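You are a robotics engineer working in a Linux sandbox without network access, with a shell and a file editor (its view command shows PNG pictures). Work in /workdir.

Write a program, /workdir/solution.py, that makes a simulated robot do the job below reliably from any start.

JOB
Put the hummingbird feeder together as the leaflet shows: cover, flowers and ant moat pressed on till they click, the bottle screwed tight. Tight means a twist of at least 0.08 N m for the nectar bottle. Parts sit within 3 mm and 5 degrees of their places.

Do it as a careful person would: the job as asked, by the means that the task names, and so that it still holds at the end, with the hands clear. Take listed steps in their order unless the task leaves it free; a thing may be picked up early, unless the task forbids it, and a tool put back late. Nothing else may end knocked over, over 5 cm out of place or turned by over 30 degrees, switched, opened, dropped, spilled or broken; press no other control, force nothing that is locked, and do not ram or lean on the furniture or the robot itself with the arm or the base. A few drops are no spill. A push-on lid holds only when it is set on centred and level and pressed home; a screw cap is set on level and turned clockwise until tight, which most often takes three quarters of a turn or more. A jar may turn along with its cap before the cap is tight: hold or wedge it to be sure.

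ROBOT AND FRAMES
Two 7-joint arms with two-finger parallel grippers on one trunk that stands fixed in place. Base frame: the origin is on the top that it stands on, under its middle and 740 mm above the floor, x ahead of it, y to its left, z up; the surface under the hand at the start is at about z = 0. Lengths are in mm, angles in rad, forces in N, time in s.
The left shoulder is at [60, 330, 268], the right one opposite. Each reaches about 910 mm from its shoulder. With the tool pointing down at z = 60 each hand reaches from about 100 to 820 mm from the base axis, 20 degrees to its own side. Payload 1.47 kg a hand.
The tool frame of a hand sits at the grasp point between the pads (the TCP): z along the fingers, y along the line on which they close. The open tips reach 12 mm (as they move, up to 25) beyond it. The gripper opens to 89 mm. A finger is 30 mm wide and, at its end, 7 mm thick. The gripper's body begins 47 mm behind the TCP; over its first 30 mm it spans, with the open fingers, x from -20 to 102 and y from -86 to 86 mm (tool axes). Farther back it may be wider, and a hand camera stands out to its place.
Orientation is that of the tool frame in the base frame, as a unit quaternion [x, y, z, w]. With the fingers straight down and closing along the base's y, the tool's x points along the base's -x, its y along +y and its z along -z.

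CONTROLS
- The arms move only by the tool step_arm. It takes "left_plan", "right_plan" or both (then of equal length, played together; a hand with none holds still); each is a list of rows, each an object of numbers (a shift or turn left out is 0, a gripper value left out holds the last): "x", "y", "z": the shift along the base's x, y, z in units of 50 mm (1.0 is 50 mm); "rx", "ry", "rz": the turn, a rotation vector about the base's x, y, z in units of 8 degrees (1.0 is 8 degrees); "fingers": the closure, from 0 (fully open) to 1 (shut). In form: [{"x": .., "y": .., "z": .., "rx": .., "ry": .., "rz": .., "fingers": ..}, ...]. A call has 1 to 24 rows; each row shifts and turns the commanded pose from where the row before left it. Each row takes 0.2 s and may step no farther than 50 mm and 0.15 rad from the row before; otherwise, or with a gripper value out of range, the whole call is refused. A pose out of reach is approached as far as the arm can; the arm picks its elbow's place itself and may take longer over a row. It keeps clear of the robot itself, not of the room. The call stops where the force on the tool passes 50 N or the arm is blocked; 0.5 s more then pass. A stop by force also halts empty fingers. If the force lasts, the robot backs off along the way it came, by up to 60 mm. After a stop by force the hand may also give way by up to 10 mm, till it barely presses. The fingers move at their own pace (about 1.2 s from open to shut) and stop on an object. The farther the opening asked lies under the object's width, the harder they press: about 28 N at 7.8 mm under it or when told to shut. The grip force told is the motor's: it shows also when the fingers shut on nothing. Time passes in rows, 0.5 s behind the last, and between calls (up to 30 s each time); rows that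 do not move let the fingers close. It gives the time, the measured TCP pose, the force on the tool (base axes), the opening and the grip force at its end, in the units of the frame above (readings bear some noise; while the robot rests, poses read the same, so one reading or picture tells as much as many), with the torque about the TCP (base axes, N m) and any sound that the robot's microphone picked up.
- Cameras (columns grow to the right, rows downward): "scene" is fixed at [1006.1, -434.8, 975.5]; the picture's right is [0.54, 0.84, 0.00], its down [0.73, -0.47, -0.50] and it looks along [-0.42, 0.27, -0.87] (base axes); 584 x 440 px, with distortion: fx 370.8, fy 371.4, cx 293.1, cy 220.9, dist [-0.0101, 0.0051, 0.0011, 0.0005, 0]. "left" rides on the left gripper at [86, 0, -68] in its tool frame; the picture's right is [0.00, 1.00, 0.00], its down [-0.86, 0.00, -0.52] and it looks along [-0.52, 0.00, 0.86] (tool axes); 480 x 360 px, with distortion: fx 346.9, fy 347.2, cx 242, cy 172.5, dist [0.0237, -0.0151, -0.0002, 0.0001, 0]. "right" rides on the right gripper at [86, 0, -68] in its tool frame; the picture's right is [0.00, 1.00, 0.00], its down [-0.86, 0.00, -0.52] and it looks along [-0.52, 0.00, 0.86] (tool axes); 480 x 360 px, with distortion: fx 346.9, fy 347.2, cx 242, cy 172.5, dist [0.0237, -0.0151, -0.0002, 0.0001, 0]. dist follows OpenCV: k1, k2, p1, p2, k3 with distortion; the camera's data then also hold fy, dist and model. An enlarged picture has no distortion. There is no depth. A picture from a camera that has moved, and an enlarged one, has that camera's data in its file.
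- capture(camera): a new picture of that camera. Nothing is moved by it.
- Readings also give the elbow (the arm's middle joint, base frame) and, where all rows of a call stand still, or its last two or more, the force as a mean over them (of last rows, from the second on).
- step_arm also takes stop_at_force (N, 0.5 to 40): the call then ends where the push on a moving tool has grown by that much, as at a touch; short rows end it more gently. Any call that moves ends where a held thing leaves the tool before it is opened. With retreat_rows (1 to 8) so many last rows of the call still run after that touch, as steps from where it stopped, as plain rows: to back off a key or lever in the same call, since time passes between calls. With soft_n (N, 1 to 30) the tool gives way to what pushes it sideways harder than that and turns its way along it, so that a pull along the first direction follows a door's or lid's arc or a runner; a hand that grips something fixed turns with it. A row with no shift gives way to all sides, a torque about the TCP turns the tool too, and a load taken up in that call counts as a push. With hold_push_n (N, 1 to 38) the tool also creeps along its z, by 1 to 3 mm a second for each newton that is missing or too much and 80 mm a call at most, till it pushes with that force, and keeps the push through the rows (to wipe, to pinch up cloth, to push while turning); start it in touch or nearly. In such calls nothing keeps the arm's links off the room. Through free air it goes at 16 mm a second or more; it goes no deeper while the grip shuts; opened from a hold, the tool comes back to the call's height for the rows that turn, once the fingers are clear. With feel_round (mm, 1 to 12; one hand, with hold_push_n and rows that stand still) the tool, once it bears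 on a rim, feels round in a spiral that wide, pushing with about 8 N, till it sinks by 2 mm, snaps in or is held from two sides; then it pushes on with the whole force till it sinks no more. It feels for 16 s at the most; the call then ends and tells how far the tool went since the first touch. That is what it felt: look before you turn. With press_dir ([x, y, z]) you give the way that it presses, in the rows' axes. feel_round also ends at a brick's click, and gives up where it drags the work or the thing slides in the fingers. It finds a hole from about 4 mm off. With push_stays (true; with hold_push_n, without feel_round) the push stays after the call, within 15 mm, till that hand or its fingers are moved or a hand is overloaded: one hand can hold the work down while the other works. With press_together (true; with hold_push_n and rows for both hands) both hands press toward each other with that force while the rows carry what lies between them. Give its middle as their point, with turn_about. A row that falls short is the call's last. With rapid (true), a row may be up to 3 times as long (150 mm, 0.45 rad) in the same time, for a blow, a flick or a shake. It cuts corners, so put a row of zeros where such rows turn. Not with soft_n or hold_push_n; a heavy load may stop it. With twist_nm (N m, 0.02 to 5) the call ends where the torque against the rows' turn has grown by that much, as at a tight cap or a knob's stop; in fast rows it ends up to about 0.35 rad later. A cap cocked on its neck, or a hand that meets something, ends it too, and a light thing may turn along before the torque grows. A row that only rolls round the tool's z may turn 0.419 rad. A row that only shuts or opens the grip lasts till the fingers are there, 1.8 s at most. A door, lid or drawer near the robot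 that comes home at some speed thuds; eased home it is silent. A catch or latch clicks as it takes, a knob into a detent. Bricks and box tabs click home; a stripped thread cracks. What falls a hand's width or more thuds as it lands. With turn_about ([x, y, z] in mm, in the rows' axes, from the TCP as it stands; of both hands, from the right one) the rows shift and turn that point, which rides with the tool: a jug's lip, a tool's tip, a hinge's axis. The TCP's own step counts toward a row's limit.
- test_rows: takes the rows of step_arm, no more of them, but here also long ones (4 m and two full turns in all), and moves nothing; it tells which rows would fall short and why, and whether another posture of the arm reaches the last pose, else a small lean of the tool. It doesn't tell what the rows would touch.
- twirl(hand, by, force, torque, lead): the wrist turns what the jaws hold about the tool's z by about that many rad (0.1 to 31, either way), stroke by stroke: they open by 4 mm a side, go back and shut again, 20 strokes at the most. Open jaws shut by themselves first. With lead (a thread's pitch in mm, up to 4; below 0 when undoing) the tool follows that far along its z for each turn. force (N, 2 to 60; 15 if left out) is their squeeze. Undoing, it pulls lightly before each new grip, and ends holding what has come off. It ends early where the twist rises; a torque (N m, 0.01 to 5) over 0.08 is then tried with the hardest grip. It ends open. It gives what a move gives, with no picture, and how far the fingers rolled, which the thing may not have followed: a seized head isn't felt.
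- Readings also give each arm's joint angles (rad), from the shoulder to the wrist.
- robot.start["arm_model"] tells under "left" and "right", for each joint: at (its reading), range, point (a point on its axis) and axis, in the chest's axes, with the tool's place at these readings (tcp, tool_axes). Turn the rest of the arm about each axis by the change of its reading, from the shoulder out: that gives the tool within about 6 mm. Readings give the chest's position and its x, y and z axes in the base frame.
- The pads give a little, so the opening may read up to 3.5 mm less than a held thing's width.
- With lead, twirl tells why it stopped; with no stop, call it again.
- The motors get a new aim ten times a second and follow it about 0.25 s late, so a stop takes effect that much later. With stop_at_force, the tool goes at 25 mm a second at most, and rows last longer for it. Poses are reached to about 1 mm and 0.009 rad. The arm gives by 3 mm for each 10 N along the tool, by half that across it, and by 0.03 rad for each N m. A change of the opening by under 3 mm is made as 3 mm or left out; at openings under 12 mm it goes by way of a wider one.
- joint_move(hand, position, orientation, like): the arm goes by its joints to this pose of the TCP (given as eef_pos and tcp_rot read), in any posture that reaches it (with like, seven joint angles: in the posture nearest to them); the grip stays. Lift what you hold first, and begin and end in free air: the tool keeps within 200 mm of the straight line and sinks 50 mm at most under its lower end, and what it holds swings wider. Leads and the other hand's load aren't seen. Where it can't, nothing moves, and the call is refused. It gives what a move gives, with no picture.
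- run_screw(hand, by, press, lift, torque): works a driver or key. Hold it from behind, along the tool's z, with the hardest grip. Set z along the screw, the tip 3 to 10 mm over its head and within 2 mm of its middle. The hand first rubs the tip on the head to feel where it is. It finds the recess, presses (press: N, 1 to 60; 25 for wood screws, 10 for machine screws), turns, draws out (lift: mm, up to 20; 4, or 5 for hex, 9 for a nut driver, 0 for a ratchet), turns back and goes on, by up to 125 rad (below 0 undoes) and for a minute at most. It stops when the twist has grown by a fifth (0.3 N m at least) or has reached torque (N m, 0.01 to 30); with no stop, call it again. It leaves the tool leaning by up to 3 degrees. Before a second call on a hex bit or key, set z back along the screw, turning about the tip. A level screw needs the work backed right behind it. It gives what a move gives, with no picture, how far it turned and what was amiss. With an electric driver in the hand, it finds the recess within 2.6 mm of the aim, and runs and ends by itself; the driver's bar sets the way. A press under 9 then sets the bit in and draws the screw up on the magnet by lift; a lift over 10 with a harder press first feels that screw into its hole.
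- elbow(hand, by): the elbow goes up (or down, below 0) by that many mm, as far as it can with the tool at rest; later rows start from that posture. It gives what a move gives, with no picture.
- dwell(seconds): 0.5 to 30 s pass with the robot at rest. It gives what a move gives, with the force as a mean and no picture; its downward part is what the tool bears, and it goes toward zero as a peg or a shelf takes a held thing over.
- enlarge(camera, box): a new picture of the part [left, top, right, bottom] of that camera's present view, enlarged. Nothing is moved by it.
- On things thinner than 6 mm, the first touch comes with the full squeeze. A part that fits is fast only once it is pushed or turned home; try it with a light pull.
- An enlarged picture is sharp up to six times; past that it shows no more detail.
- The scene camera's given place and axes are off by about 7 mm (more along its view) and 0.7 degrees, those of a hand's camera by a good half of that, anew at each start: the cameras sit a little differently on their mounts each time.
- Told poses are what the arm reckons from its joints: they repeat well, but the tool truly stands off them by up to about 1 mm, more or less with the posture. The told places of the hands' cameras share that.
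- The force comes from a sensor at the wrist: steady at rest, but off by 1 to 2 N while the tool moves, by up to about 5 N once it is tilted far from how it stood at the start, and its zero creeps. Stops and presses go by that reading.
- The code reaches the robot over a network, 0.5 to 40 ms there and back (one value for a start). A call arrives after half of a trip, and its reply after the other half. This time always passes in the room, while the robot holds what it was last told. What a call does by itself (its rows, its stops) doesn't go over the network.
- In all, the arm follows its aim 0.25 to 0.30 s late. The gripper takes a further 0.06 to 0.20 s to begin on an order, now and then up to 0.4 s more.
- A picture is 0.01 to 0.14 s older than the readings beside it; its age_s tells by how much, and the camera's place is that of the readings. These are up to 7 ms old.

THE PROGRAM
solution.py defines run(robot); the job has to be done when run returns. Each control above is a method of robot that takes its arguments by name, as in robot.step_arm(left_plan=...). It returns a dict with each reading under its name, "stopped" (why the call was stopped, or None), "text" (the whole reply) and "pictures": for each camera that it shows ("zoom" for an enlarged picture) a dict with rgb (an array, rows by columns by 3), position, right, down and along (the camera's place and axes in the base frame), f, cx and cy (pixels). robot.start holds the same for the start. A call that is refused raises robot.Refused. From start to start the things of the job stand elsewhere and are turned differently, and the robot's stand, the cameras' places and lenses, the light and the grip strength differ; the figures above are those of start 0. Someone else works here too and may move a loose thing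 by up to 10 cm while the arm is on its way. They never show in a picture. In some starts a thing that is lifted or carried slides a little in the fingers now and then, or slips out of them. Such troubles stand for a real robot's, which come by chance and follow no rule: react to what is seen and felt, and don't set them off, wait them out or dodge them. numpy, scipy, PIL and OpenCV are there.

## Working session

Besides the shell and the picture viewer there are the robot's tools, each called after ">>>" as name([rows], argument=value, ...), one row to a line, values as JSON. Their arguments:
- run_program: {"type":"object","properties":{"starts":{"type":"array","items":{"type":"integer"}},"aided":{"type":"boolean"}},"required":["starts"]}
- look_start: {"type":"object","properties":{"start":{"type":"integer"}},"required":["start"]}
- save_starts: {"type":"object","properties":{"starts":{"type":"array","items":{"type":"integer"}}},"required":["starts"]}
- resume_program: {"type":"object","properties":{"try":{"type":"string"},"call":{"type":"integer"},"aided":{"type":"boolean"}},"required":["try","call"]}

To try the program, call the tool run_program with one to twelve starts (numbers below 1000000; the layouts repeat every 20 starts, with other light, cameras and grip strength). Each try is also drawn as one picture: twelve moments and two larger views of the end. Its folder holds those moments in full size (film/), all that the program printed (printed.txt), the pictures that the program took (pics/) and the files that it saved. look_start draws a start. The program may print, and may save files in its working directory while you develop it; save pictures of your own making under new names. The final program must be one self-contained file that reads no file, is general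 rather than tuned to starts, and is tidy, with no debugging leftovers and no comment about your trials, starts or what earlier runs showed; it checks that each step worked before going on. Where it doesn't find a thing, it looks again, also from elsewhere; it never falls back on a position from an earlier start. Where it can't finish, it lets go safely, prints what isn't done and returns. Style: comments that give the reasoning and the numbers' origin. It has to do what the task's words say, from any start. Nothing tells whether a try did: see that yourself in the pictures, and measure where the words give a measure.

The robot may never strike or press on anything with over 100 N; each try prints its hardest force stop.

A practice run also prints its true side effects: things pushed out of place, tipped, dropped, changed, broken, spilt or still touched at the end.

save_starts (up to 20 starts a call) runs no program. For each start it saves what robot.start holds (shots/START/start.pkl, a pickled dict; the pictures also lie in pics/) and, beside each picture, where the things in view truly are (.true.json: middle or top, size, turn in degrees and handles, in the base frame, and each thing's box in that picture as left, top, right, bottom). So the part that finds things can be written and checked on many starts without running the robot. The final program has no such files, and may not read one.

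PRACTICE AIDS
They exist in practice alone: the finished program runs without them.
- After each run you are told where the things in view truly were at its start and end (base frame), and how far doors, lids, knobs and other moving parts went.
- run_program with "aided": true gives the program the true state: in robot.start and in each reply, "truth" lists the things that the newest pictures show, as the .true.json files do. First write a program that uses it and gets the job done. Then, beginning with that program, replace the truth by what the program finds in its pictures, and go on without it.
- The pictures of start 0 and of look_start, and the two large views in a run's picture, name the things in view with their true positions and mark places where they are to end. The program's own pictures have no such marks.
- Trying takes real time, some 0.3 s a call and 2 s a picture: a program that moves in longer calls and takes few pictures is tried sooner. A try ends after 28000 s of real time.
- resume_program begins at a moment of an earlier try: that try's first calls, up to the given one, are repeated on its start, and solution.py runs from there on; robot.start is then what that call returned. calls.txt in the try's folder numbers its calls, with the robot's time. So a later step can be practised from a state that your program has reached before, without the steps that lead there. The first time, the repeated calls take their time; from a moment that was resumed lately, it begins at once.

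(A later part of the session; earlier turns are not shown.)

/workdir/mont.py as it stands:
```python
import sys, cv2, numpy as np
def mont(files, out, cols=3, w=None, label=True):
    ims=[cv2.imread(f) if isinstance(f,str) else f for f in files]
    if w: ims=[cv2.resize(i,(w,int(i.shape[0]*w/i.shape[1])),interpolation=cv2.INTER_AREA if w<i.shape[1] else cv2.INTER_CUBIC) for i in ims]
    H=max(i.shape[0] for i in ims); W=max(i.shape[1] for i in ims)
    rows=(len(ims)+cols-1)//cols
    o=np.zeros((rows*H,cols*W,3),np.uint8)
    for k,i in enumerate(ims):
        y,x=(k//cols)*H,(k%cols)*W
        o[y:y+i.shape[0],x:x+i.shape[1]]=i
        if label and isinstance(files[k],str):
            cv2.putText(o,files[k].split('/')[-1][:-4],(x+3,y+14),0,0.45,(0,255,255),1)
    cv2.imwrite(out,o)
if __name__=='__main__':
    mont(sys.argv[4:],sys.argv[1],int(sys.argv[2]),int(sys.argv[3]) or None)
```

```bash
cd /workdir; cat src/60_job.py
```

```text
# ---------------------------------------------------------------- the job

LIFT = 55.0
HOVER = 25.0  # how far over the feeder a part waits while both are measured
PRESSES = 12, 19, 26, 32, 38  # N, rising so that no part gets more than it needs to click
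TRIES = 8


@dataclass
class Held:
    part: Part
    hand: str
    grip: Grip
    pose: tuple  # the part's, in the tool frame
    width: float  # what the jaws read when they had shut on it
    origin: tuple  # the tool's pose then


@dataclass
class Target:
    """Somewhere to put a part: a seat in the feeder, or else a place on the table."""
    place: np.ndarray
    tilt: float = 0.0  # None for as it lay
    cost: float = 0.0
    seat: np.ndarray = None


def pick_ways(part, grip):
    """Ways in to the part and up with it, and their costs: the jaws had best close level."""
    grasps = [compose(part.pose, pose) for pose in grip.poses]
    ways = [[drawn_back(grasp, part.kind.back), grasp, shifted(grasp, LIFT * Z)] for grasp in grasps]
    return ways, np.array([1.5 * abs(grasp[1][2, 1]) for grasp in grasps])


def put_rotations(held, tilt):
    """The rotations in which a held part can be put down at a tilt, or without one as it lay."""
    if tilt is None:
        return [turn(yaw * Z) @ held.origin[1] @ held.pose[1] for yaw in around(16)]
    axis = held.pose[1][:, 2]
    across = unit(np.cross(Y, axis))
    jaws_level = np.c_[across, np.cross(axis, across), axis].T @ held.pose[1]
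    return [rotation @ jaws_level for each in {tilt, -tilt} for rotation in leaning(each, around(16))]


def put_ways(held, targets):
    """Ways down to the targets with a held part and back without it, and their costs."""
    kind, gripper, ways, costs = held.part.kind, hand_balls(held.grip.opening), [], []
    for target in targets:
        for rotation in put_rotations(held, target.tilt):
            lying = kind.shape.standing(rotation, target.place, target.place[2])
            tool = compose(lying, invert(held.pose))
            # Where the fingers would meet the table first, the part drops the last few mm.
            lowest = (tool[0][2] + gripper[:, :3] @ tool[1][2] - gripper[:, 3]).min()
            drop = np.clip(1.5 - lowest, 0, 6)
            tool = shifted(tool, drop * Z)
            ways.append([shifted(tool, (kind.entry + HOVER) * Z), tool, drawn_back(tool, kind.back)])
            # A part whose top leans toward the robot is the easier to take again.
            lean = rotation[:, 2] * (1, 1, 0)
            costs.append(target.cost + 0.1 * drop + 0.5 * (length(lean) + lean @ unit(target.place)))
    return ways, np.array(costs)


class Job:
    """The steps of the leaflet. Each is a method that says whether it is done, and is called again
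    till it is, so that after any mishap the work goes on from what is then seen."""

    def __init__(self, robot):
        self.rig = Rig(robot)
        self.table = Table(self.rig)
        self.held = None
        self.home = set()  # the parts that have clicked or are tight

    def run(self):
        table = self.table
        steps = [('finding the parts', self.find_parts, 1),
                 ('the ring', self.lay_ring, 1),
                 ('the cover', lambda: self.click_in([table.cover]), 1),
                 ('the flowers', lambda: self.click_in(table.flowers), 3),
                 ('the bottle', self.screw_in, 1),
                 ('the ant moat', lambda: self.click_in([table.moat]), 1)]
        while steps and self.persist(*steps[0]):
            del steps[0]
        self.persist('clearing the hands', self.clear_hands, 1)
        print('Not done: ' + ', '.join(step[0] for step in steps) if steps else 'The feeder is assembled.')

    def persist(self, name, step, patience):
        mishap = False
        for _ in range(TRIES * patience):
            try:
                if mishap:
                    self.recover()
                    mishap = False
                if step():
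                    return True
            except (Failed, self.rig.robot.Refused) as why:
                print(f'{name}: {why}')
                mishap = True
        return False

    # ------------------------------------------------------------ the steps

    def find_parts(self):
        """Lifts both hands over the leaflet's height first, as its place is not known yet."""
        for hand in HANDS:
            pose = self.rig.pose(hand)
            if pose[0][2] < 325:
                self.rig.line(hand, shifted(pose, (330 - pose[0][2]) * Z))
        self.table.take_stock()
        return True

    def lay_ring(self):
        """Stands the basin where both hands can work on it, and lays the ring over it."""
        table = self.table
        basin, ring = table.basin, table.ring
        if basin not in table.mounted:
            table.locate(basin)
            here = basin.pose[0] * (1, 1, 0)
            site, cost = table.free_spot(basin, here, 120)
            if table.spot_costs(here[None], basin, 120, ring)[0] > cost + 1 and self.move(basin, site):
                return False
            table.frame = here, np.eye(3)
            table.mount(basin, np.zeros(3))
        table.locate(ring)
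        # The ring gives no click. It is on when it is seen to lie level on the basin's flange.
        seat = table.seats(ring)[0]
        off = ring.pose[0] - table.place_of(seat)
        if abs(off[2]) < 2 and length(off[:2]) < 12 and tilt_of(ring.pose) < 0.03:
            table.mount(ring, seat)
            table.note(ring, ring.pose, ring.view)
            return True
        if self.bring(ring):
            self.release()
            table.unmount(ring)
        return False

    def click_in(self, parts):
        """Gets one more of the parts home, and says whether that was the last."""
        table = self.table
        part = min((each for each in parts if each not in self.home),
                   key=lambda each: (each not in table.mounted, each.pose is None, each.tries))
        part.tries += 1
        clicks = self.rig.clicks
        if part not in table.mounted:
            table.locate(part)
            if not self.bring(part):
                return False
            self.press(self.held.hand, part, clicks)
            self.release()
        if self.rig.clicks == clicks:
            self.tamp(part, clicks)
        self.settle(part)
        return self.home.issuperset(parts)

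    def screw_in(self):
        """Stands the bottle in the cover's boss, takes it anew from above and turns it tight."""
        table = self.table
        if table.bottle not in table.mounted:
            table.locate(table.bottle)
            if not self.bring(table.bottle):
                return False
            self.release()
        self.screw(table.bottle)
        self.settle(table.bottle)
        return True

    def clear_hands(self):
        self.recover()
        for hand in sorted(HANDS, key=lambda each: each in self.rig.parked):
            self.rig.park(hand)
        return True

    def settle(self, part):
        self.table.mount(part, self.table.mounted[part] * (1, 1, 0) + part.kind.seat * Z)
        self.home.add(part)

    # ------------------------------------------------------------ taking and putting down

    def pick_space(self, part, hand, grip, planning=False):
        at, rotation = part.pose
        snags = [(*(at + rotation @ (x, y, 0))[:2], radius, at[2] + top)
                 for x, y, radius, top in part.kind.snags]
        return self.rig.space(hand, grip.opening, part, np.reshape(snags, (-1, 4)), planning=planning)

    def plan(self, part, targets):
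        """The hand, grip and target that cost least from taking a part to putting it, or None."""
        options = [(grip.cost + 0.4 * rank + part.misses.count((hand, grip)), hand, grip, target)
                   for rank, hand in enumerate(self.rig.free_hands(part.place))
                   for grip in part.kind.grips for target in targets
                   if grip.seats or target.seat is None]
        best, least, picks = None, np.inf, {}
        for cost, hand, grip, target in sorted(options, key=lambda each: each[0] + each[3].cost):
            if cost + target.cost + 0.3 > least:
                break  # no later option can be much better
            if (hand, grip) not in picks:
                ways, costs = pick_ways(part, grip)
                space = self.pick_space(part, hand, grip, planning=True)
                costs = costs + space.postures(ways, least_gap=0.5)[0]
                picks[hand, grip] = costs.min(), Held(part, hand, grip, invert(grip.poses[costs.argmin()]),
                                                      grip.width, ways[costs.argmin()][1])
            taking, held = picks[hand, grip]
            if cost + target.cost + taking + 0.3 < least:
                ways, costs = put_ways(held, [target])
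                space = self.rig.space(hand, grip.opening, part, planning=True)
                cost += taking + (space.postures(ways, least_gap=0.5)[0] + costs).min()
                if cost < least:
                    best, least = (hand, grip, target), cost
        return best

    def rests(self, part, place):
        return [Target(place, tilt, 3 * rank) for rank, tilt in enumerate((*part.kind.lay, None))]

    def handy_spot(self, part, near):
        return self.table.free_spot(part, near, part.shape.size / 2 + 45)[0]

    def bring(self, part):
        """Takes a part into its seat and keeps hold of it there. If no grip allows that, it is only
        laid down more handily, and the answer is False."""
        table = self.table
        plan = self.plan(part, [Target(table.place_of(seat), seat=seat) for seat in table.seats(part)])
        if plan is not None:
            self.pick(part, *plan[:2])
            self.insert(plan[2].seat)
        elif not self.move(part, self.handy_spot(part, part.place)):
            raise NoWay(f'no hand can take the {part.name} where it lies')
        return plan is not None

    def move(self, part, place):
        plan = self.plan(part, self.rests(part, place))
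        if plan is not None:
            self.pick(part, *plan[:2])
            self.put_down(self.rests(part, place))
        return plan is not None

    def pick(self, part, hand, grip):
        rig, table = self.rig, self.table
        rig.use(hand)
        rig.fingers(hand, grip.opening)
        part.misses.append((hand, grip))  # if it is needed again, this grip did not do
        choice = rig.reach(hand, *pick_ways(part, grip), self.pick_space(part, hand, grip), 0.5)
        if not table.confirm(part, hand):
            part.misses.pop()
            table.lose(part)
            raise Failed(f'the {part.name} is no longer as it was')
        grasp = compose(part.pose, grip.poses[choice])
        rig.line(hand, drawn_back(grasp, part.kind.back - 10))
        if rig.feel(hand, grasp, 5) > 3:
            raise Failed(f'the fingers met something on their way to the {part.name}')
        rig.fingers(hand, 0)
        width = rig.width(hand)
        if not 0.6 * grip.width < width < grip.width + 4:
            rig.fingers(hand, grip.opening)
            raise Failed(f'the fingers missed the {part.name}')
        self.held = Held(part, hand, grip, invert(grip.poses[choice]), width, grasp)
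        table.note(part, None)
        self.note_load()
        self.lift()
        if self.look_in_hand() < 0.4:
            raise Failed(f'the {part.name} is not in the fingers as it should be')

    def lift(self):
        """Straight up, or from under an overhang first out sideways, just off the table."""
        rig, hand = self.rig, self.held.hand
        at, rotation = rig.pose(hand)
        space = rig.space(hand)
        shifts = np.array([reach * heading(way) for reach in (0, 40, 80, 120) for way in around(16)])
        rotations = np.tile(rotation, (len(shifts), 1, 1))
        gaps = [space.tool_gaps(at + part * shifts + up * Z, rotations)
                for part, up in ((1, LIFT), (0.25, 10), (0.5, 10), (1, 10))]
        if gaps[0][0] < 0:
            merit = np.minimum(gaps[0], 10) + np.minimum(gaps[1:], 3).sum(0)
            shift = shifts[np.argmax(merit - np.linalg.norm(shifts, axis=1) / 40)]
            for step in (10 * Z, 10 * Z + shift):
                rig.feel(hand, (at + step, rotation), 5)
            at = at + shift
        rig.line(hand, (at + LIFT * Z, rotation))
        self.check_hold()

    def holding(self):
        return self.rig.width(self.held.hand) > 0.7 * self.held.width

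    def check_hold(self):
        if not self.holding():
            raise Failed(f'the {self.held.part.name} slipped out')

    def note_load(self):
        (at, rotation), balls = self.held.pose, self.held.part.shape.balls
        self.rig.load[self.held.hand] = np.c_[at + balls[:, :3] @ rotation.T, balls[:, 3]]

    def look_in_hand(self):
        """Measures the held part. It counts as slid only if that fits clearly better."""
        held, shape = self.held, self.held.part.shape
        middle = shape.middle(compose(self.rig.pose(held.hand), held.pose))
        view = self.rig.close_up(held.hand, middle, shape.size + 20)
        guess = compose(view.tool, held.pose)
        firm = fit(shape, guess, [view], (1.5, 0.5, 1.5, 0.005, 0.02, 0.02), (3, 2, 1.2), view.tool[1])
        slid = fit(shape, guess, [view], (5, 1, 5, 0.03, 0.2, 0.05), (8, 5, 3, 2, 1.2), view.tool[1])
        pose, share = slid if slid[1] > firm[1] + 0.08 else firm
        if share > 0.4:
            held.pose = compose(invert(view.tool), pose)
            self.note_load()
        return share

    def carry(self, ways, costs):
        """Takes the held part to the top of the best of the ways, and returns that way's bottom."""
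        held = self.held
        self.rig.use(held.hand)
        space = self.rig.space(held.hand, held.grip.opening, loaded=False)
        choice = self.rig.reach(held.hand, ways, costs, space, -1)
        self.check_hold()
        return ways[choice][1]

    def put_down(self, targets):
        """Sets the held part on the table, if need be back where it came from."""
        held = self.held
        try:
            goal = self.carry(*put_ways(held, targets))
        except NoWay:
            goal = self.carry([[shifted(held.origin, LIFT * Z), held.origin]], 0)
        self.rig.feel(held.hand, goal)
        self.release()

    def release(self):
        """Opens the fingers and draws back. A part that is not mounted is guessed to be below."""
        rig, held = self.rig, self.held
        part, tool = held.part, rig.pose(held.hand)
        rig.fingers(held.hand, held.grip.opening)
        self.held, rig.load[held.hand] = None, NO_BALLS
        if part not in self.table.mounted:
            pose = compose(tool, held.pose)
            self.table.guess(part, part.shape.middle(pose), pose[1])
        rig.line(held.hand, drawn_back(tool, part.kind.back))

    def recover(self):
        """After a mishap: gets the hands out of tight places, and empty."""
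        rig = self.rig
        if self.held and (not self.holding() or self.held.part in self.table.mounted):
            self.release()
        for hand in HANDS:
            pose = rig.pose(hand)
            if rig.space(hand, loaded=False).gaps(rig.joints(hand))[0] < 15 and pose[0][2] < 250:
                loaded = len(rig.load[hand])
                rig.feel(hand, shifted(pose, LIFT * Z) if loaded else drawn_back(pose, 70), 10)
        if self.held:
            spot = self.handy_spot(self.held.part, rig.pose(self.held.hand)[0])
            self.put_down(self.rests(self.held.part, spot))

    # ------------------------------------------------------------ joining

    def insert(self, seat):
        """Lowers the held part into its seat, as far as it goes without force."""
        rig, table, held = self.rig, self.table, self.held
        part, hand, kind = held.part, held.hand, held.part.kind
        self.carry(*put_ways(held, [Target(table.place_of(seat))]))
        # The chamfers catch a part from 2 mm off; after two misses it is tried that far aside.
        for aside in (0 * X, 0 * X, 2.5 * X, -2.5 * X, 2.5 * Y, -2.5 * Y):
            self.look_in_hand()
            if not table.track(hand, held):
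                table.locate(table.anchor)
                self.carry(*put_ways(held, [Target(table.place_of(seat))]))
                self.look_in_hand()
            rotation = rig.pose(hand)[1] @ held.pose[1]
            upright = swing(rotation[:, 2], Z) @ rotation
            goal = compose((table.place_of(seat) + aside, upright), invert(held.pose))
            for gap in (HOVER / 2, 5):  # the second move takes up what the first one missed by
                rig.line(hand, shifted(goal, (kind.entry + gap) * Z))
            rig.feel(hand, shifted(goal, -1 * Z))
            self.check_hold()
            if rig.pose(hand)[0][2] - goal[0][2] < kind.loose + 3:
                if part is table.cover:
                    table.frame = table.frame[0], upright
                table.mount(part, seat + kind.loose * Z)
                return
            rig.line(hand, shifted(goal, (kind.entry + HOVER) * Z))
        raise Failed(f'the {part.name} does not go in')

    def press(self, hand, part, clicks):
        """Bears down till the part clicks or the fingers slide down it, then eases off."""
        rig = self.rig
        lowest = rig.pose(hand)[0][2] - part.kind.loose - 2
        for force in PRESSES:
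            if rig.clicks > clicks or rig.pose(hand)[0][2] < lowest:
                break
            rig.push(hand, force)
        rig.push(hand, 1.5)

    def come_above(self, part, opening, height, rise):
        """Brings a hand, fingers down, over a mounted part. Returns it and the pose in which the
        finger tips are at a height over the part's foot."""
        rig, table = self.rig, self.table

        def goal(rotation):
            return part.pose[0] + (height + tip_reach(opening)) * Z, rotation

        for hand in rig.free_hands(part.place):
            rig.use(hand)
            rig.fingers(hand, opening)
            poses = [goal(turn(yaw * Z) @ DOWN) for yaw in around(12)]
            try:
                choice = rig.reach(hand, [[shifted(pose, rise * Z), pose] for pose in poses],
                                   space=rig.space(hand, without=part), least_gap=-1)
            except NoWay:
                continue
            if not table.track(hand):
                table.locate(table.anchor)
                raise Failed('the feeder was not where it had been')
            rig.line(hand, shifted(goal(poses[choice][1]), (rise - 10) * Z))
            return hand, goal(poses[choice][1])
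        raise NoWay(f'no hand gets over the {part.name}')

    def tamp(self, part, clicks):
        """Presses a part home with the finger tips on its top, where they cannot slide."""
        rig = self.rig
        hand, goal = self.come_above(part, *part.kind.tamp, 35)
        rig.feel(hand, shifted(goal, -5 * Z))
        touch = rig.pose(hand)
        if abs(touch[0][2] - goal[0][2]) < 3.5:
            self.press(hand, part, clicks)
            if rig.clicks == clicks:
                # Past hold_push_n's 38 N: the arm gives 1.6 N for each mm that it is sent too far.
                rig.feel(hand, shifted(touch, -3 * Z))
                rig.step(hand, [{'z': -2 / 50}] * 14)
        rig.line(hand, shifted(touch, 35 * Z))
        if rig.clicks == clicks:
            self.table.unmount(part)
            raise Failed(f'the {part.name} does not click')

    def screw(self, bottle):
        """Turns the bottle clockwise in strokes of the wrist. The push keeps the thread in mesh and
        wedges the feeder on the table, which then holds about 0.2 N m against the turning."""
        rig = self.rig
        hand, goal = self.come_above(bottle, 72, 75, 70)
        standing = rig.feel(hand, goal) < 3
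        first, last = rig.free_roll(hand, bottle)
        zero, turned, tight = rig.twist(hand), 0.0, False
        while standing and not tight and turned < 32:
            rig.roll(hand, first - rig.spin(hand), 0.41)
            rig.fingers(hand, 0)
            standing = abs(rig.width(hand) - 54) < 3
            if standing:
                # Tight comes after about 13 rad. Far past that, the feeder must be turning along.
                push = 15 if turned < 19 else 21
                if rig.roll(hand, last - 0.9 - first, 0.21, hold_push_n=push, twist_nm=0.06):
                    tight = self.tighten(hand, push, zero)
                turned += max(rig.spin(hand) - first, 1)
                rig.push(hand, 1.5)
            rig.fingers(hand, 72)
        rig.line(hand, shifted(rig.pose(hand), 70 * Z))
        if not standing:
            self.table.unmount(bottle)
            raise Failed('the bottle does not stand in the cover')
        if not tight:
            raise Failed('the bottle does not get tight')

    def tighten(self, hand, push, zero):
        """Turns on in small steps, as a stop by twist gives a little back, till the twist is twice
        the 0.08 N m that is asked, or has stayed well over it."""
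        over = 0
        for _ in range(8):
            self.rig.roll(hand, 0.1, 0.21, hold_push_n=push)
            twist = abs(self.rig.twist(hand) - zero)
            over = over + 1 if twist > 0.105 else 0
            if twist > 0.155 or over == 4:
                return True
        return False


def run(robot):
    Job(robot).run()
```

```bash
cd /workdir; for k in 0 1 2 3 4 5 6 7; do echo "== $k"; grep -h "calib" runs/016_start$k/log.txt; done; grep -v "  #" runs/016_start5/log.txt | grep -v leaflet | cut -c1-170 | head -90
```

```text
== 0
  6.8 calib left [-0.7 -1.4 -6.2] 1.00
 24.3 calib right [ 1.4 -2.2  4.5] 1.00
== 1
  8.4 calib left [-0.9 -1.3 -4. ] 1.00
 25.7 calib right [-1.2 -1.6  6.6] 0.99
== 2
  7.2 calib left [-1.4 -4.  -1.7] 0.92
 22.0 calib right [0.1 0.7 2.7] 0.46
 30.1 calib right [-0.1  0.7  3.2] 0.46
 33.2 calib right [-0.   0.5  3.4] 0.60
== 3
  5.0 calib left [ 2.2  0.  -0. ] 1.00
 20.0 calib right [ 0.5  2.8 -4.2] 0.45
 27.0 calib right [-1.9  3.5  2.4] 0.98
== 4
  6.7 calib left [ 1.9 -1.1 -3.1] 0.41
 10.9 calib left [ 2.2 -1.1 -1.9] 0.69
 19.8 calib left [ 4.3 -0.   4.4] 1.00
 24.8 calib right [-3.   3.1  8.9] 1.00
== 5
  5.1 calib left [ 5.5  2.  -6.1] 0.99
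 21.1 calib right [ 1.9 -6.9  4.6] 1.00
== 6
  7.4 calib left [-1.7 -4.  -1.2] 0.96
 25.8 calib right [-3.5 -1.9  6.1] 1.00
== 7
  5.6 calib left [-0.9  0.9 -1.5] 0.32
  8.9 calib left [-3.7 -0.1 -5.5] 0.57
 21.9 calib right [-0.1  2.1 -3.2] 1.00
  5.1 calib left [ 5.5  2.  -6.1] 0.99
 21.1 calib right [ 1.9 -6.9  4.6] 1.00
 33.4 SPOT basin [206.  206.   19.2] v20
 33.4 SPOT ring [306.  -34.    9.1] v20
 33.4 SPOT cover [ 298. -246.   15.] v20
 33.4 SPOT bottle [362. 410.  27.] v20
 33.4 SPOT moat [354. 202.  28.] v20
 33.4 SPOT board [182.  494.   27.5] v20
 33.4 SPOT flower [130.  578.   12.3] v20
 33.4 SPOT flower [318.  506.   12.3] v20
 33.4 SPOT flower [342.  298.   12.3] v20
 33.4 SPOT flower [142.  450.   24.4] v20
 33.4 BOARD [176.1 501.   27.5] -94 ['0.50', '0.61']
 40.8 SEE identify basin v21 [204.5 206.3  19.2] tilt 0.0 low 0.0 share 0.99 err [-1.5 -0.7 -0.8] tilt 0 
 40.8 PLAN basin ('right', 'grip 0', array([190., 150.,   0.]), 0.0, False) cpu 0.1
 43.9 SEE confirm basin v22 [204.7 206.2  19.3] tilt 0.0 low 0.0 share 0.98 err [-1.3 -0.8 -0.7] tilt 0 
 49.5 HAND basin v23 d [0.9 0.6 1. ] [ 0.1  0.2 -0.2] shares ['0.95', '0.97'] err [-0.9 -0.8 -2.3] tilt 0
 61.1 SEE identify basin v24 [188.6 149.5  19.3] tilt 0.0 low 0.1 share 0.99 err [-1.4 -0.5 -0.7] tilt 0 
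 63.3 SEE identify ring v25 [303.8 -34.7   9. ] tilt 0.0 low -0.1 share 1.00 err [-0.2 -0.7 -1. ] tilt 0 
 63.3 PLAN ring ('right', 'grip 0', array([188.6, 149.5,  18.4]), 0.0, True) cpu 0.1
 66.7 SEE confirm ring v26 [303.8 -34.5   9. ] tilt 0.0 low -0.1 share 1.00 err [-0.2 -0.5 -1. ] tilt 0 
 72.4 HAND ring v27 d [ 2.  -0.5  1.2] [ 0.2 -0.8  0.7] shares ['0.59', '1.00'] err [ 0.6 -1.  -1.4] tilt 0
 75.0 HAND ring v28 d [-0. -0.  0.] [ 0.   0.  -0.1] shares ['1.00', '1.00'] err [-0.5 -1.2 -1.6] tilt 1
 75.0 SEE track basin v29 [189.3 149.5  19.3] tilt 0.0 low 0.0 share 0.61 err [-0.7 -0.5 -0.7] tilt 0 
 83.6 SEE identify ring v30 [187.4 149.   27.4] tilt 0.0 low 18.3 share 1.00 err [-2.6 -1.  -0.6] tilt 0 
 86.7 SEE identify cover v31 [ 295.9 -250.1   15. ] tilt 0.0 low -0.0 share 0.94 err [-1.1 -0.1 -0. ] tilt 0 
 86.7 PLAN cover ('right', 'grip 1', array([189.3, 149.5,  30. ]), 0.0, True) cpu 0.3
 92.4 SEE confirm cover v32 [ 295.6 -250.1   15.2] tilt 0.0 low 0.2 share 0.94 err [-1.4 -0.1  0.2] tilt 0 
 98.0 HAND cover v33 d [ 0.5 -0.1  0.1] [0.1 0.1 0. ] shares ['0.98', '0.99'] err [-2.   0.1  0.1] tilt 0
100.7 HAND cover v34 d [ 1.2 -0.  -0.1] [ 0.   1.  -0.4] shares ['0.67', '0.72'] err [-1.9 -0.4 -0.5] tilt 0
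100.7 SEE track ring v35 [186.9 149.5  27.6] tilt 0.0 low 18.5 share 0.60 err [-3.1 -0.5 -0.4] tilt 0 
116.4 SEE identify flower v36 [122.3 585.1  12.3] tilt 0.0 low -0.1 share 0.99 err [ 0.3 -0.9 -0.7] tilt 0 
116.4 PLAN flower ('left', 'grip 1', array([156.8, 119. ,  45. ]), 0.0, True) cpu 0.5
120.9 SEE confirm flower v37 [122.1 585.4  12.1] tilt 0.0 low -0.2 share 0.98 err [ 0.1 -0.6 -0.9] tilt 0 
126.6 HAND flower v38 d [-0.8  0.   0.1] [-0.   0.1  0.2] shares ['0.99', '0.99'] err [ 0.5 -0.4 -0.4] tilt 0
130.3 HAND flower v39 d [ 0.3  0.  -0.2] [ 0.  -0.1 -0.2] shares ['0.84', '0.84'] err [-0.8 -0.8 -0.7] tilt 0
130.3 SEE track cover v40 [187.8 152.8  44.8] tilt 0.1 low 29.7 share 0.96 err [-1.2 -1.2 -0.2] tilt 0 
140.6 SEE identify flower v41 [316.3 513.6  12.3] tilt 0.0 low -0.0 share 1.00 err [ 0.3 -0.4 -0.7] tilt 0 
140.6 PLAN flower ('left', 'grip 0', array([215.3, 119.8,  45. ]), 0.0, True) cpu 0.2
142.9 SEE confirm flower v42 [316.2 513.7  12.3] tilt 0.0 low -0.1 share 1.00 err [ 0.2 -0.3 -0.7] tilt 0 
148.5 HAND flower v43 d [-0.5 -0.   0.4] [ 0.   0.2 -0.1] shares ['0.99', '0.99'] err [ 0.3 -0.6 -0.4] tilt 0
154.4 HAND flower v44 d [0.6 0.1 0.6] [-0.1 -0.2  0.8] shares ['0.91', '0.90'] err [-0.2 -0.5 -0. ] tilt 0
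154.4 SEE track cover v45 [187.6 151.7  44.9] tilt 0.1 low 29.8 share 0.98 err [-0.4 -1.3 -0.1] tilt 0 
163.6 SEE identify flower v46 [340.1 296.8  12.3] tilt 0.0 low -0.0 share 1.00 err [ 0.1 -0.2 -0.7] tilt 0 
163.6 PLAN flower ('left', 'grip 1', array([220.4, 179.4,  45. ]), 0.0, True) cpu 0.4
166.4 SEE confirm flower v47 [340.  296.9  12.1] tilt 0.0 low -0.3 share 1.00 err [ 0.  -0.1 -0.9] tilt 0 
171.9 HAND flower v48 d [-0.2 -0.1 -0.3] [-0.  -0.3 -0. ] shares ['1.00', '1.00'] err [ 0.3  0.3 -0.2] tilt 1
173.7 HAND flower v49 d [-0.1 -0.1  0.2] [ 0.  -0.1 -0.5] shares ['1.00', '1.00'] err [-0.2  0.5 -1.1] tilt 1
173.7 SEE track cover v50 [188.5 151.2  45. ] tilt 0.0 low 29.9 share 0.99 err [ 0.5 -0.8 -0. ] tilt 0 
182.5 SEE identify flower v51 [144.3 449.1  24.3] tilt 0.0 low 11.9 share 0.95 err [ 1.3  0.1 -0.7] tilt 0 
182.5 PLAN flower ('left', 'grip 3', array([161.1, 184.3,  45. ]), 0.0, True) cpu 0.4
185.4 SEE confirm flower v52 [143.9 449.2  24.2] tilt 0.0 low 11.8 share 0.96 err [ 0.9  0.2 -0.8] tilt 0 
191.1 HAND flower v53 d [0. 0. 0.] [0. 0. 0.] shares ['0.00', '0.00'] err [ 0.9  1.4 -1. ] tilt 0
191.1 PRINT the flowers: the flower is not in the fingers as it should be
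201.6 SEE identify flower v54 [339.4 104.7  12.3] tilt 0.0 low -0.1 share 1.00 err [ 0.4 -0.3 -0.7] tilt 0 
201.6 PLAN flower ('left', 'grip 1', array([161.1, 184.3,  45. ]), 0.0, True) cpu 0.4
204.5 SEE confirm flower v55 [339.4 104.8  12.2] tilt 0.0 low -0.2 share 0.99 err [ 0.4 -0.2 -0.8] tilt 0 
210.1 HAND flower v56 d [-0.8 -0.1 -0.3] [ 0.   0.4 -0.1] shares ['0.98', '0.98'] err [ 0.6 -0.1 -0.6] tilt 0
211.9 HAND flower v57 d [-0.1  0.2 -0.1] [-0.   0.2  0.4] shares ['0.53', '0.59'] err [-0.7  0.1 -0.7] tilt 1
211.9 SEE track cover v58 [189.3 150.1  44.8] tilt 0.2 low 29.6 share 0.99 err [ 0.3 -0.9 -0.2] tilt 0 
221.0 SEE identify bottle v59 [364.6 421.3  27.4] tilt 90.5 low 0.0 share 0.92 err [-0.4  0.3  0.4] tilt 90 
221.0 PLAN bottle ('left', 'grip 0', array([189.4, 150.1,  44.5]), 0.0, True) cpu 0.1
224.4 SEE confirm bottle v60 [364.6 421.1  27.4] tilt 91.4 low -0.6 share 0.80 err [-0.4  0.1  0.4] tilt 90 
232.2 HAND bottle v61 d [0.5 0.  1. ] [ 0.  -0.6 -0. ] shares ['0.50', '0.52'] err [ 0.8 -5.8  2.9] tilt 90
236.4 HAND bottle v62 d [ 0.9 -0.2 -0.7] [-0.5  0.3  1.4] shares ['0.51', '0.60'] err [5.9 2.7 3.9] tilt 1
236.4 SEE track cover v63 [192.2 150.5  45.1] tilt 0.2 low 29.9 share 1.00 err [2.2 0.5 0.1] tilt 0 
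239.9 HAND bottle v64 d [-0.  -0.2 -0.1] [-0.  -0.1  0.3] shares ['0.60', '0.59'] err [5.8 3.  3.4] tilt 2
239.9 SEE track cover v65 [192.4 150.5  45.1] tilt 0.1 low 29.9 share 1.00 err [2.4 0.5 0.1] tilt 0 
243.6 HAND bottle v66 d [-1.1 -0.3 -2.2] [ 0.1 -5.4 -0.5] shares ['0.44', '0.54'] err [5.6 2.9 5.9] tilt 1
243.6 SEE track cover v67 [193.4 154.4  45. ] tilt 0.0 low 30.0 share 0.33 err [  5.4   5.4 -28. ] tilt 1 LOW
249.2 SEE identify cover v68 [182.3 152.8  45. ] tilt 0.0 low 30.0 share 0.04 err [ -38.7 -393.2 -454. ] tilt 45 LOW
250.7 SPOT cover None v69
252.9 SPOT cover None v70
253.8 SPOT cover None v71
284.6 SPOT cover None v87
284.6 PRINT the bottle: the cover is nowhere to be seen
294.4 SEE identify bottle v88 [365.2  24.2  27.1] tilt 90.1 low -0.0 share 0.27 err [  8.2  -0.8 -16.9] tilt 117 LOW
295.9 SPOT bottle [366.2  33.4  27. ] v89
298.9 SEE identify bottle v90 [369.7  52.1  27. ] tilt 90.0 low -0.0 share 0.13 err [  2.7  31.1 -18. ] tilt 118 LOW
301.1 SPOT bottle [376.2  51.4  27. ] v91
304.1 SEE identify bottle v92 [354.9  12.9  27.4] tilt 90.6 low -0.0 share 0.35 err [ -8.1  -5.1 -16.6] tilt 117 LOW
305.7 SPOT bottle [354.2  17.4  27. ] v93
310.3 SEE identify bottle v94 [348.2   1.   27.2] tilt 90.3 low -0.0 share 0.42 err [  5.2  19.  -16.8] tilt 117 LOW
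345.9 SPOT bottle None v110
345.9 PRINT the bottle: the bottle is nowhere to be seen
349.1 SPOT bottle None v111
351.6 SPOT bottle [332.2 -12.6  27. ] v112
354.3 SEE identify bottle v113 [345.9 -29.5  27.2] tilt 90.2 low -0.0 share 0.31 err [  2.9 -11.5 -16.8] tilt 117 LOW
355.8 SPOT bottle [350.2 -18.6  27. ] v114
358.4 SEE identify bottle v115 [340.3  -9.5  27.2] tilt 90.1 low 0.1 share 0.39 err [ -0.7  14.5 -16.8] tilt 117 LOW
```

```bash
cd /workdir; awk '$1>=185 && $1<=250' runs/016_start5/log.txt | cut -c1-200; cd runs/016_start5/ov; ls | sed -n 30,60p; python3 /workdir/mont.py /workdir/v/a.png 3 480 053* 060* 061* 062* 063* 064* 066* 067* 068*
```

```text
185.4   #166 leg<reach<pick l [161.5 472.9 102.1] tilt 28 F [ 0.  -0.1 -0.3] Tz -0.01 w 24.9 q7 -0.01   
185.4 SEE confirm flower v52 [143.9 449.2  24.2] tilt 0.0 low 11.8 share 0.96 err [ 0.9  0.2 -0.8] tilt 0 
186.4   #168 line<pick<bring l [158.2 469.2  94.4] tilt 29 F [ 0.2  0.8 -0.4] Tz 0.02 w 24.9 q7 0.01   
188.8   #169 feel<pick<bring l [146.1 451.7  54.4] tilt 28 F [0.6 0.7 0.1] Tz -0.01 w 24.9 q7 -0.00   
190.1   #170 fingers<pick<bring l [146.  451.7  54.3] tilt 29 F [0.3 0.6 0. ] Tz 0.0 w 13.6 q7 -0.00   
191.1   #171 line<lift<pick l [146.  451.9 109.1] tilt 29 F [-0.2  0.1  0.3] Tz 0.02 w 13.6 q7 -0.00   
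191.1 HAND flower v53 d [0. 0. 0.] [0. 0. 0.] shares ['0.00', '0.00'] err [ 0.9  1.4 -1. ] tilt 0
191.1 PRINT the flowers: the flower is not in the fingers as it should be
194.0   #173 feel<recover<persist l [146.1 451.4 163.9] tilt 28 F [ 0.   0.2 -0.3] Tz -0.01 w 13.6 q7 -0.01   
196.5   #174 leg<reach<carry l [342.5 105.9  75.6] tilt 29 F [-0.3  1.   0.1] Tz 0.06 w 13.6 q7 -0.56   
198.4   #175 feel<put_down<recover l [342.9 106.4  42.7] tilt 29 F [-0.4  0.6  0.4] Tz 0.03 w 13.6 q7 -0.52   
199.3   #176 fingers<release<put_down l [342.9 106.4  42.7] tilt 29 F [-0.5  0.6  0. ] Tz 0.02 w 24.4 q7 -0.52   
200.3   #177 line<release<put_down l [367.3 116.4  91.6] tilt 29 F [-0.5  0.3 -0.4] Tz 0.03 w 24.4 q7 -0.56   
201.6   #178 leg<reach<aim l [345.4 105.3 101.4] tilt 1 F [ 0.   0.3 -0.3] Tz -0.02 w 24.4 q7 -0.69   
201.6 SEE identify flower v54 [339.4 104.7  12.3] tilt 0.0 low -0.1 share 1.00 err [ 0.4 -0.3 -0.7] tilt 0 
201.6 PLAN flower ('left', 'grip 1', array([161.1, 184.3,  45. ]), 0.0, True) cpu 0.4
203.4   #180 fingers<pick<bring l [345.5 105.3 101.3] tilt 1 F [-0.2  0.2 -0.2] Tz -0.02 w 24.4 q7 -0.68   
204.5   #181 leg<reach<pick l [354.3 107.2  94.7] tilt 14 F [ 0.1  0.4 -0.3] Tz 0.0 w 24.4 q7 -0.58   
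204.5 SEE confirm flower v55 [339.4 104.8  12.2] tilt 0.0 low -0.2 share 0.99 err [ 0.4 -0.2 -0.8] tilt 0 
205.4   #183 line<pick<bring l [350.9 106.6  84.1] tilt 14 F [-0.1  0.1  0.2] Tz 0.0 w 24.4 q7 -0.57   
207.7   #184 feel<pick<bring l [340.8 104.9  40.7] tilt 14 F [0.2 0.  0.2] Tz 0.0 w 24.4 q7 -0.55   
209.1   #185 fingers<pick<bring l [340.8 104.9  40.5] tilt 15 F [-0.1 -0.1  0.2] Tz -0.02 w 13.9 q7 -0.54   
210.1   #186 line<lift<pick l [340.7 105.2  96.2] tilt 14 F [ 0.1 -0.2 -0.1] Tz -0.02 w 13.9 q7 -0.59   
210.1 HAND flower v56 d [-0.8 -0.1 -0.3] [ 0.   0.4 -0.1] shares ['0.98', '0.98'] err [ 0.6 -0.1 -0.6] tilt 0
211.9   #188 leg<reach<carry l [162.5 183.1 119.5] tilt 15 F [ 0.1 -0.3 -0.1] Tz -0.01 w 13.9 q7 -0.39   
211.9 HAND flower v57 d [-0.1  0.2 -0.1] [-0.   0.2  0.4] shares ['0.53', '0.59'] err [-0.7  0.1 -0.7] tilt 1
211.9 SEE track cover v58 [189.3 150.1  44.8] tilt 0.2 low 29.6 share 0.99 err [ 0.3 -0.9 -0.2] tilt 0 
212.9   #191 line<insert<bring l [164.4 181.7 107. ] tilt 15 F [-0.5  0.1 -0.5] Tz -0.01 w 13.9 q7 -0.38   
213.7   #192 line<insert<bring l [164.3 181.7  99.8] tilt 15 F [-0.2  0.6 -0.1] Tz 0.0 w 13.9 q7 -0.37   
215.1   #193 feel<insert<bring l [164.  182.7  85.9] tilt 15 F [-0.5  0.1  0. ] Tz -0.02 w 13.9 q7 -0.37  STOP stopped in row 1 (left hand): the force on the tool changed by as much as was asked; the 
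216.1   #194 push<press<click_in l [164.3 182.2  85.3] tilt 15 F [-0.3 -0.1  0.3] Tz -0.02 w 13.9 q7 -0.37 1.5  
217.2   #195 fingers<release<click_in l [164.3 182.2  85.3] tilt 15 F [-0.1  0.1  0. ] Tz -0.01 w 24.4 q7 -0.37   
218.2   #196 line<release<click_in l [174.1 172.2 138.3] tilt 15 F [-0.3  0.3 -0.3] Tz -0.02 w 24.4 q7 -0.36   
221.0   #197 leg<reach<aim l [363.5 408.  164.7] tilt 16 F [-0.1  0.6 -0.3] Tz -0.01 w 24.4 q7 -2.15   
221.0 SEE identify bottle v59 [364.6 421.3  27.4] tilt 90.5 low 0.0 share 0.92 err [-0.4  0.3  0.4] tilt 90 
221.0 PLAN bottle ('left', 'grip 0', array([189.4, 150.1,  44.5]), 0.0, True) cpu 0.1
223.0   #199 fingers<pick<bring l [363.3 407.7 164.6] tilt 16 F [-0.1  0.4 -0.4] Tz -0.01 w 71.6 q7 -2.15   
224.4   #200 leg<reach<pick l [365.5 349.6  83.6] tilt 45 F [ 0.   0.6 -1.4] Tz 0.0 w 71.6 q7 -2.58   
224.4 SEE confirm bottle v60 [364.6 421.1  27.4] tilt 91.4 low -0.6 share 0.80 err [-0.4  0.1  0.4] tilt 90 
225.3   #202 line<pick<bring l [364.8 357.8  75.7] tilt 45 F [-0.5  0.1 -0.7] Tz -0.03 w 71.6 q7 -2.62   
229.4   #203 feel<pick<bring l [365.6 408.3  25. ] tilt 45 F [ 0.4 -0.3  0.5] Tz 0.04 w 71.6 q7 -2.73  STOP stopped in row 3 (left hand): the force on the tool changed by as much as was asked; the com
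231.1   #204 fingers<pick<bring l [366.3 407.1  26.4] tilt 46 F [-0.9 -0.4  5.9] Tz 0.03 w 53.6 q7 -2.73   
232.2   #205 line<lift<pick l [364.7 408.2  79.9] tilt 46 F [ 0.4  0.3 -1.2] Tz 0.04 w 53.6 q7 -2.56   
232.2 HAND bottle v61 d [0.5 0.  1. ] [ 0.  -0.6 -0. ] shares ['0.50', '0.52'] err [ 0.8 -5.8  2.9] tilt 90
235.6   #207 leg<reach<carry l [185.7 148.8 197.3] tilt 45 F [ 0.1  1.1 -0.2] Tz 0.08 w 53.6 q7 -0.59   
236.4   #208 leg<reach<carry l [186.  148.7 156.6] tilt 45 F [-0.2  0.6  0. ] Tz 0.07 w 53.6 q7 -0.53   
236.4 HAND bottle v62 d [ 0.9 -0.2 -0.7] [-0.5  0.3  1.4] shares ['0.51', '0.60'] err [5.9 2.7 3.9] tilt 1
236.4 SEE track cover v63 [192.2 150.5  45.1] tilt 0.2 low 29.9 share 1.00 err [2.2 0.5 0.1] tilt 0 
237.4   #211 line<insert<bring l [188.  147.8 145.6] tilt 45 F [-0.3  0.6 -0.5] Tz 0.07 w 53.6 q7 -0.54   
238.2   #212 line<insert<bring l [187.5 148.9 137.3] tilt 45 F [-0.3  0.3 -0.2] Tz 0.03 w 53.6 q7 -0.52   
239.1   #213 feel<insert<bring l [188.2 148.  136.3] tilt 45 F [0.2 0.4 0.7] Tz 0.04 w 53.6 q7 -0.52  STOP stopped in row 1 (left hand): the force on the tool changed by as much as was asked; the comm
239.9   #214 line<insert<bring l [187.  148.6 157.1] tilt 46 F [-0.2  1.  -0.7] Tz 0.1 w 53.6 q7 -0.55   
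239.9 HAND bottle v64 d [-0.  -0.2 -0.1] [-0.  -0.1  0.3] shares ['0.60', '0.59'] err [5.8 3.  3.4] tilt 2
239.9 SEE track cover v65 [192.4 150.5  45.1] tilt 0.1 low 29.9 share 1.00 err [2.4 0.5 0.1] tilt 0 
240.8   #217 line<insert<bring l [188.6 147.7 145.1] tilt 46 F [-0.8  0.5 -0.1] Tz 0.06 w 53.6 q7 -0.53   
241.6   #218 line<insert<bring l [187.7 148.3 136.7] tilt 45 F [-0.1  1.1 -0.3] Tz 0.11 w 53.6 q7 -0.53   
242.8   #219 feel<insert<bring l [187.8 148.7 129.6] tilt 45 F [-1.2  1.6  2.9] Tz 0.11 w 53.6 q7 -0.51  STOP stopped in row 1 (left hand): the force on the tool changed by as much as was asked; the c
243.6   #220 line<insert<bring l [188.2 147.4 157.1] tilt 45 F [-0.3  0.5 -2.1] Tz 0.05 w 53.6 q7 -0.56   
243.6 HAND bottle v66 d [-1.1 -0.3 -2.2] [ 0.1 -5.4 -0.5] shares ['0.44', '0.54'] err [5.6 2.9 5.9] tilt 1
243.6 SEE track cover v67 [193.4 154.4  45. ] tilt 0.0 low 30.0 share 0.33 err [  5.4   5.4 -28. ] tilt 1 LOW
246.0   #223 leg<reach<park l [190.5 494.5 557.9] tilt 0 F [ 0.1 -0.2 -2.3] Tz 0.0 w 53.6 q7 -0.16   
249.2   #224 leg<reach<aim r [224.4 150.8 180.2] tilt 2 F [0.  0.  0.5] Tz 0.01 w 49.9 q7 1.28   
249.2 SEE identify cover v68 [182.3 152.8  45. ] tilt 0.0 low 30.0 share 0.04 err [ -38.7 -393.2 -454. ] tilt 45 LOW
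050_track_cover.jpg
051_identify_flower.jpg
052_confirm_flower.jpg
053_hand_flower.jpg
054_identify_flower.jpg
055_confirm_flower.jpg
056_hand_flower.jpg
057_hand_flower.jpg
058_track_cover.jpg
059_identify_bottle.jpg
060_confirm_bottle.jpg
061_hand_bottle.jpg
062_hand_bottle.jpg
063_track_cover.jpg
064_hand_bottle.jpg
065_track_cover.jpg
066_hand_bottle.jpg
067_track_cover.jpg
068_identify_cover.jpg
088_identify_bottle.jpg
090_identify_bottle.jpg
092_identify_bottle.jpg
094_identify_bottle.jpg
113_identify_bottle.jpg
115_identify_bottle.jpg
133_identify_bottle.jpg
136_identify_bottle.jpg
156_identify_bottle.jpg
158_identify_bottle.jpg
159_confirm_bottle.jpg
```

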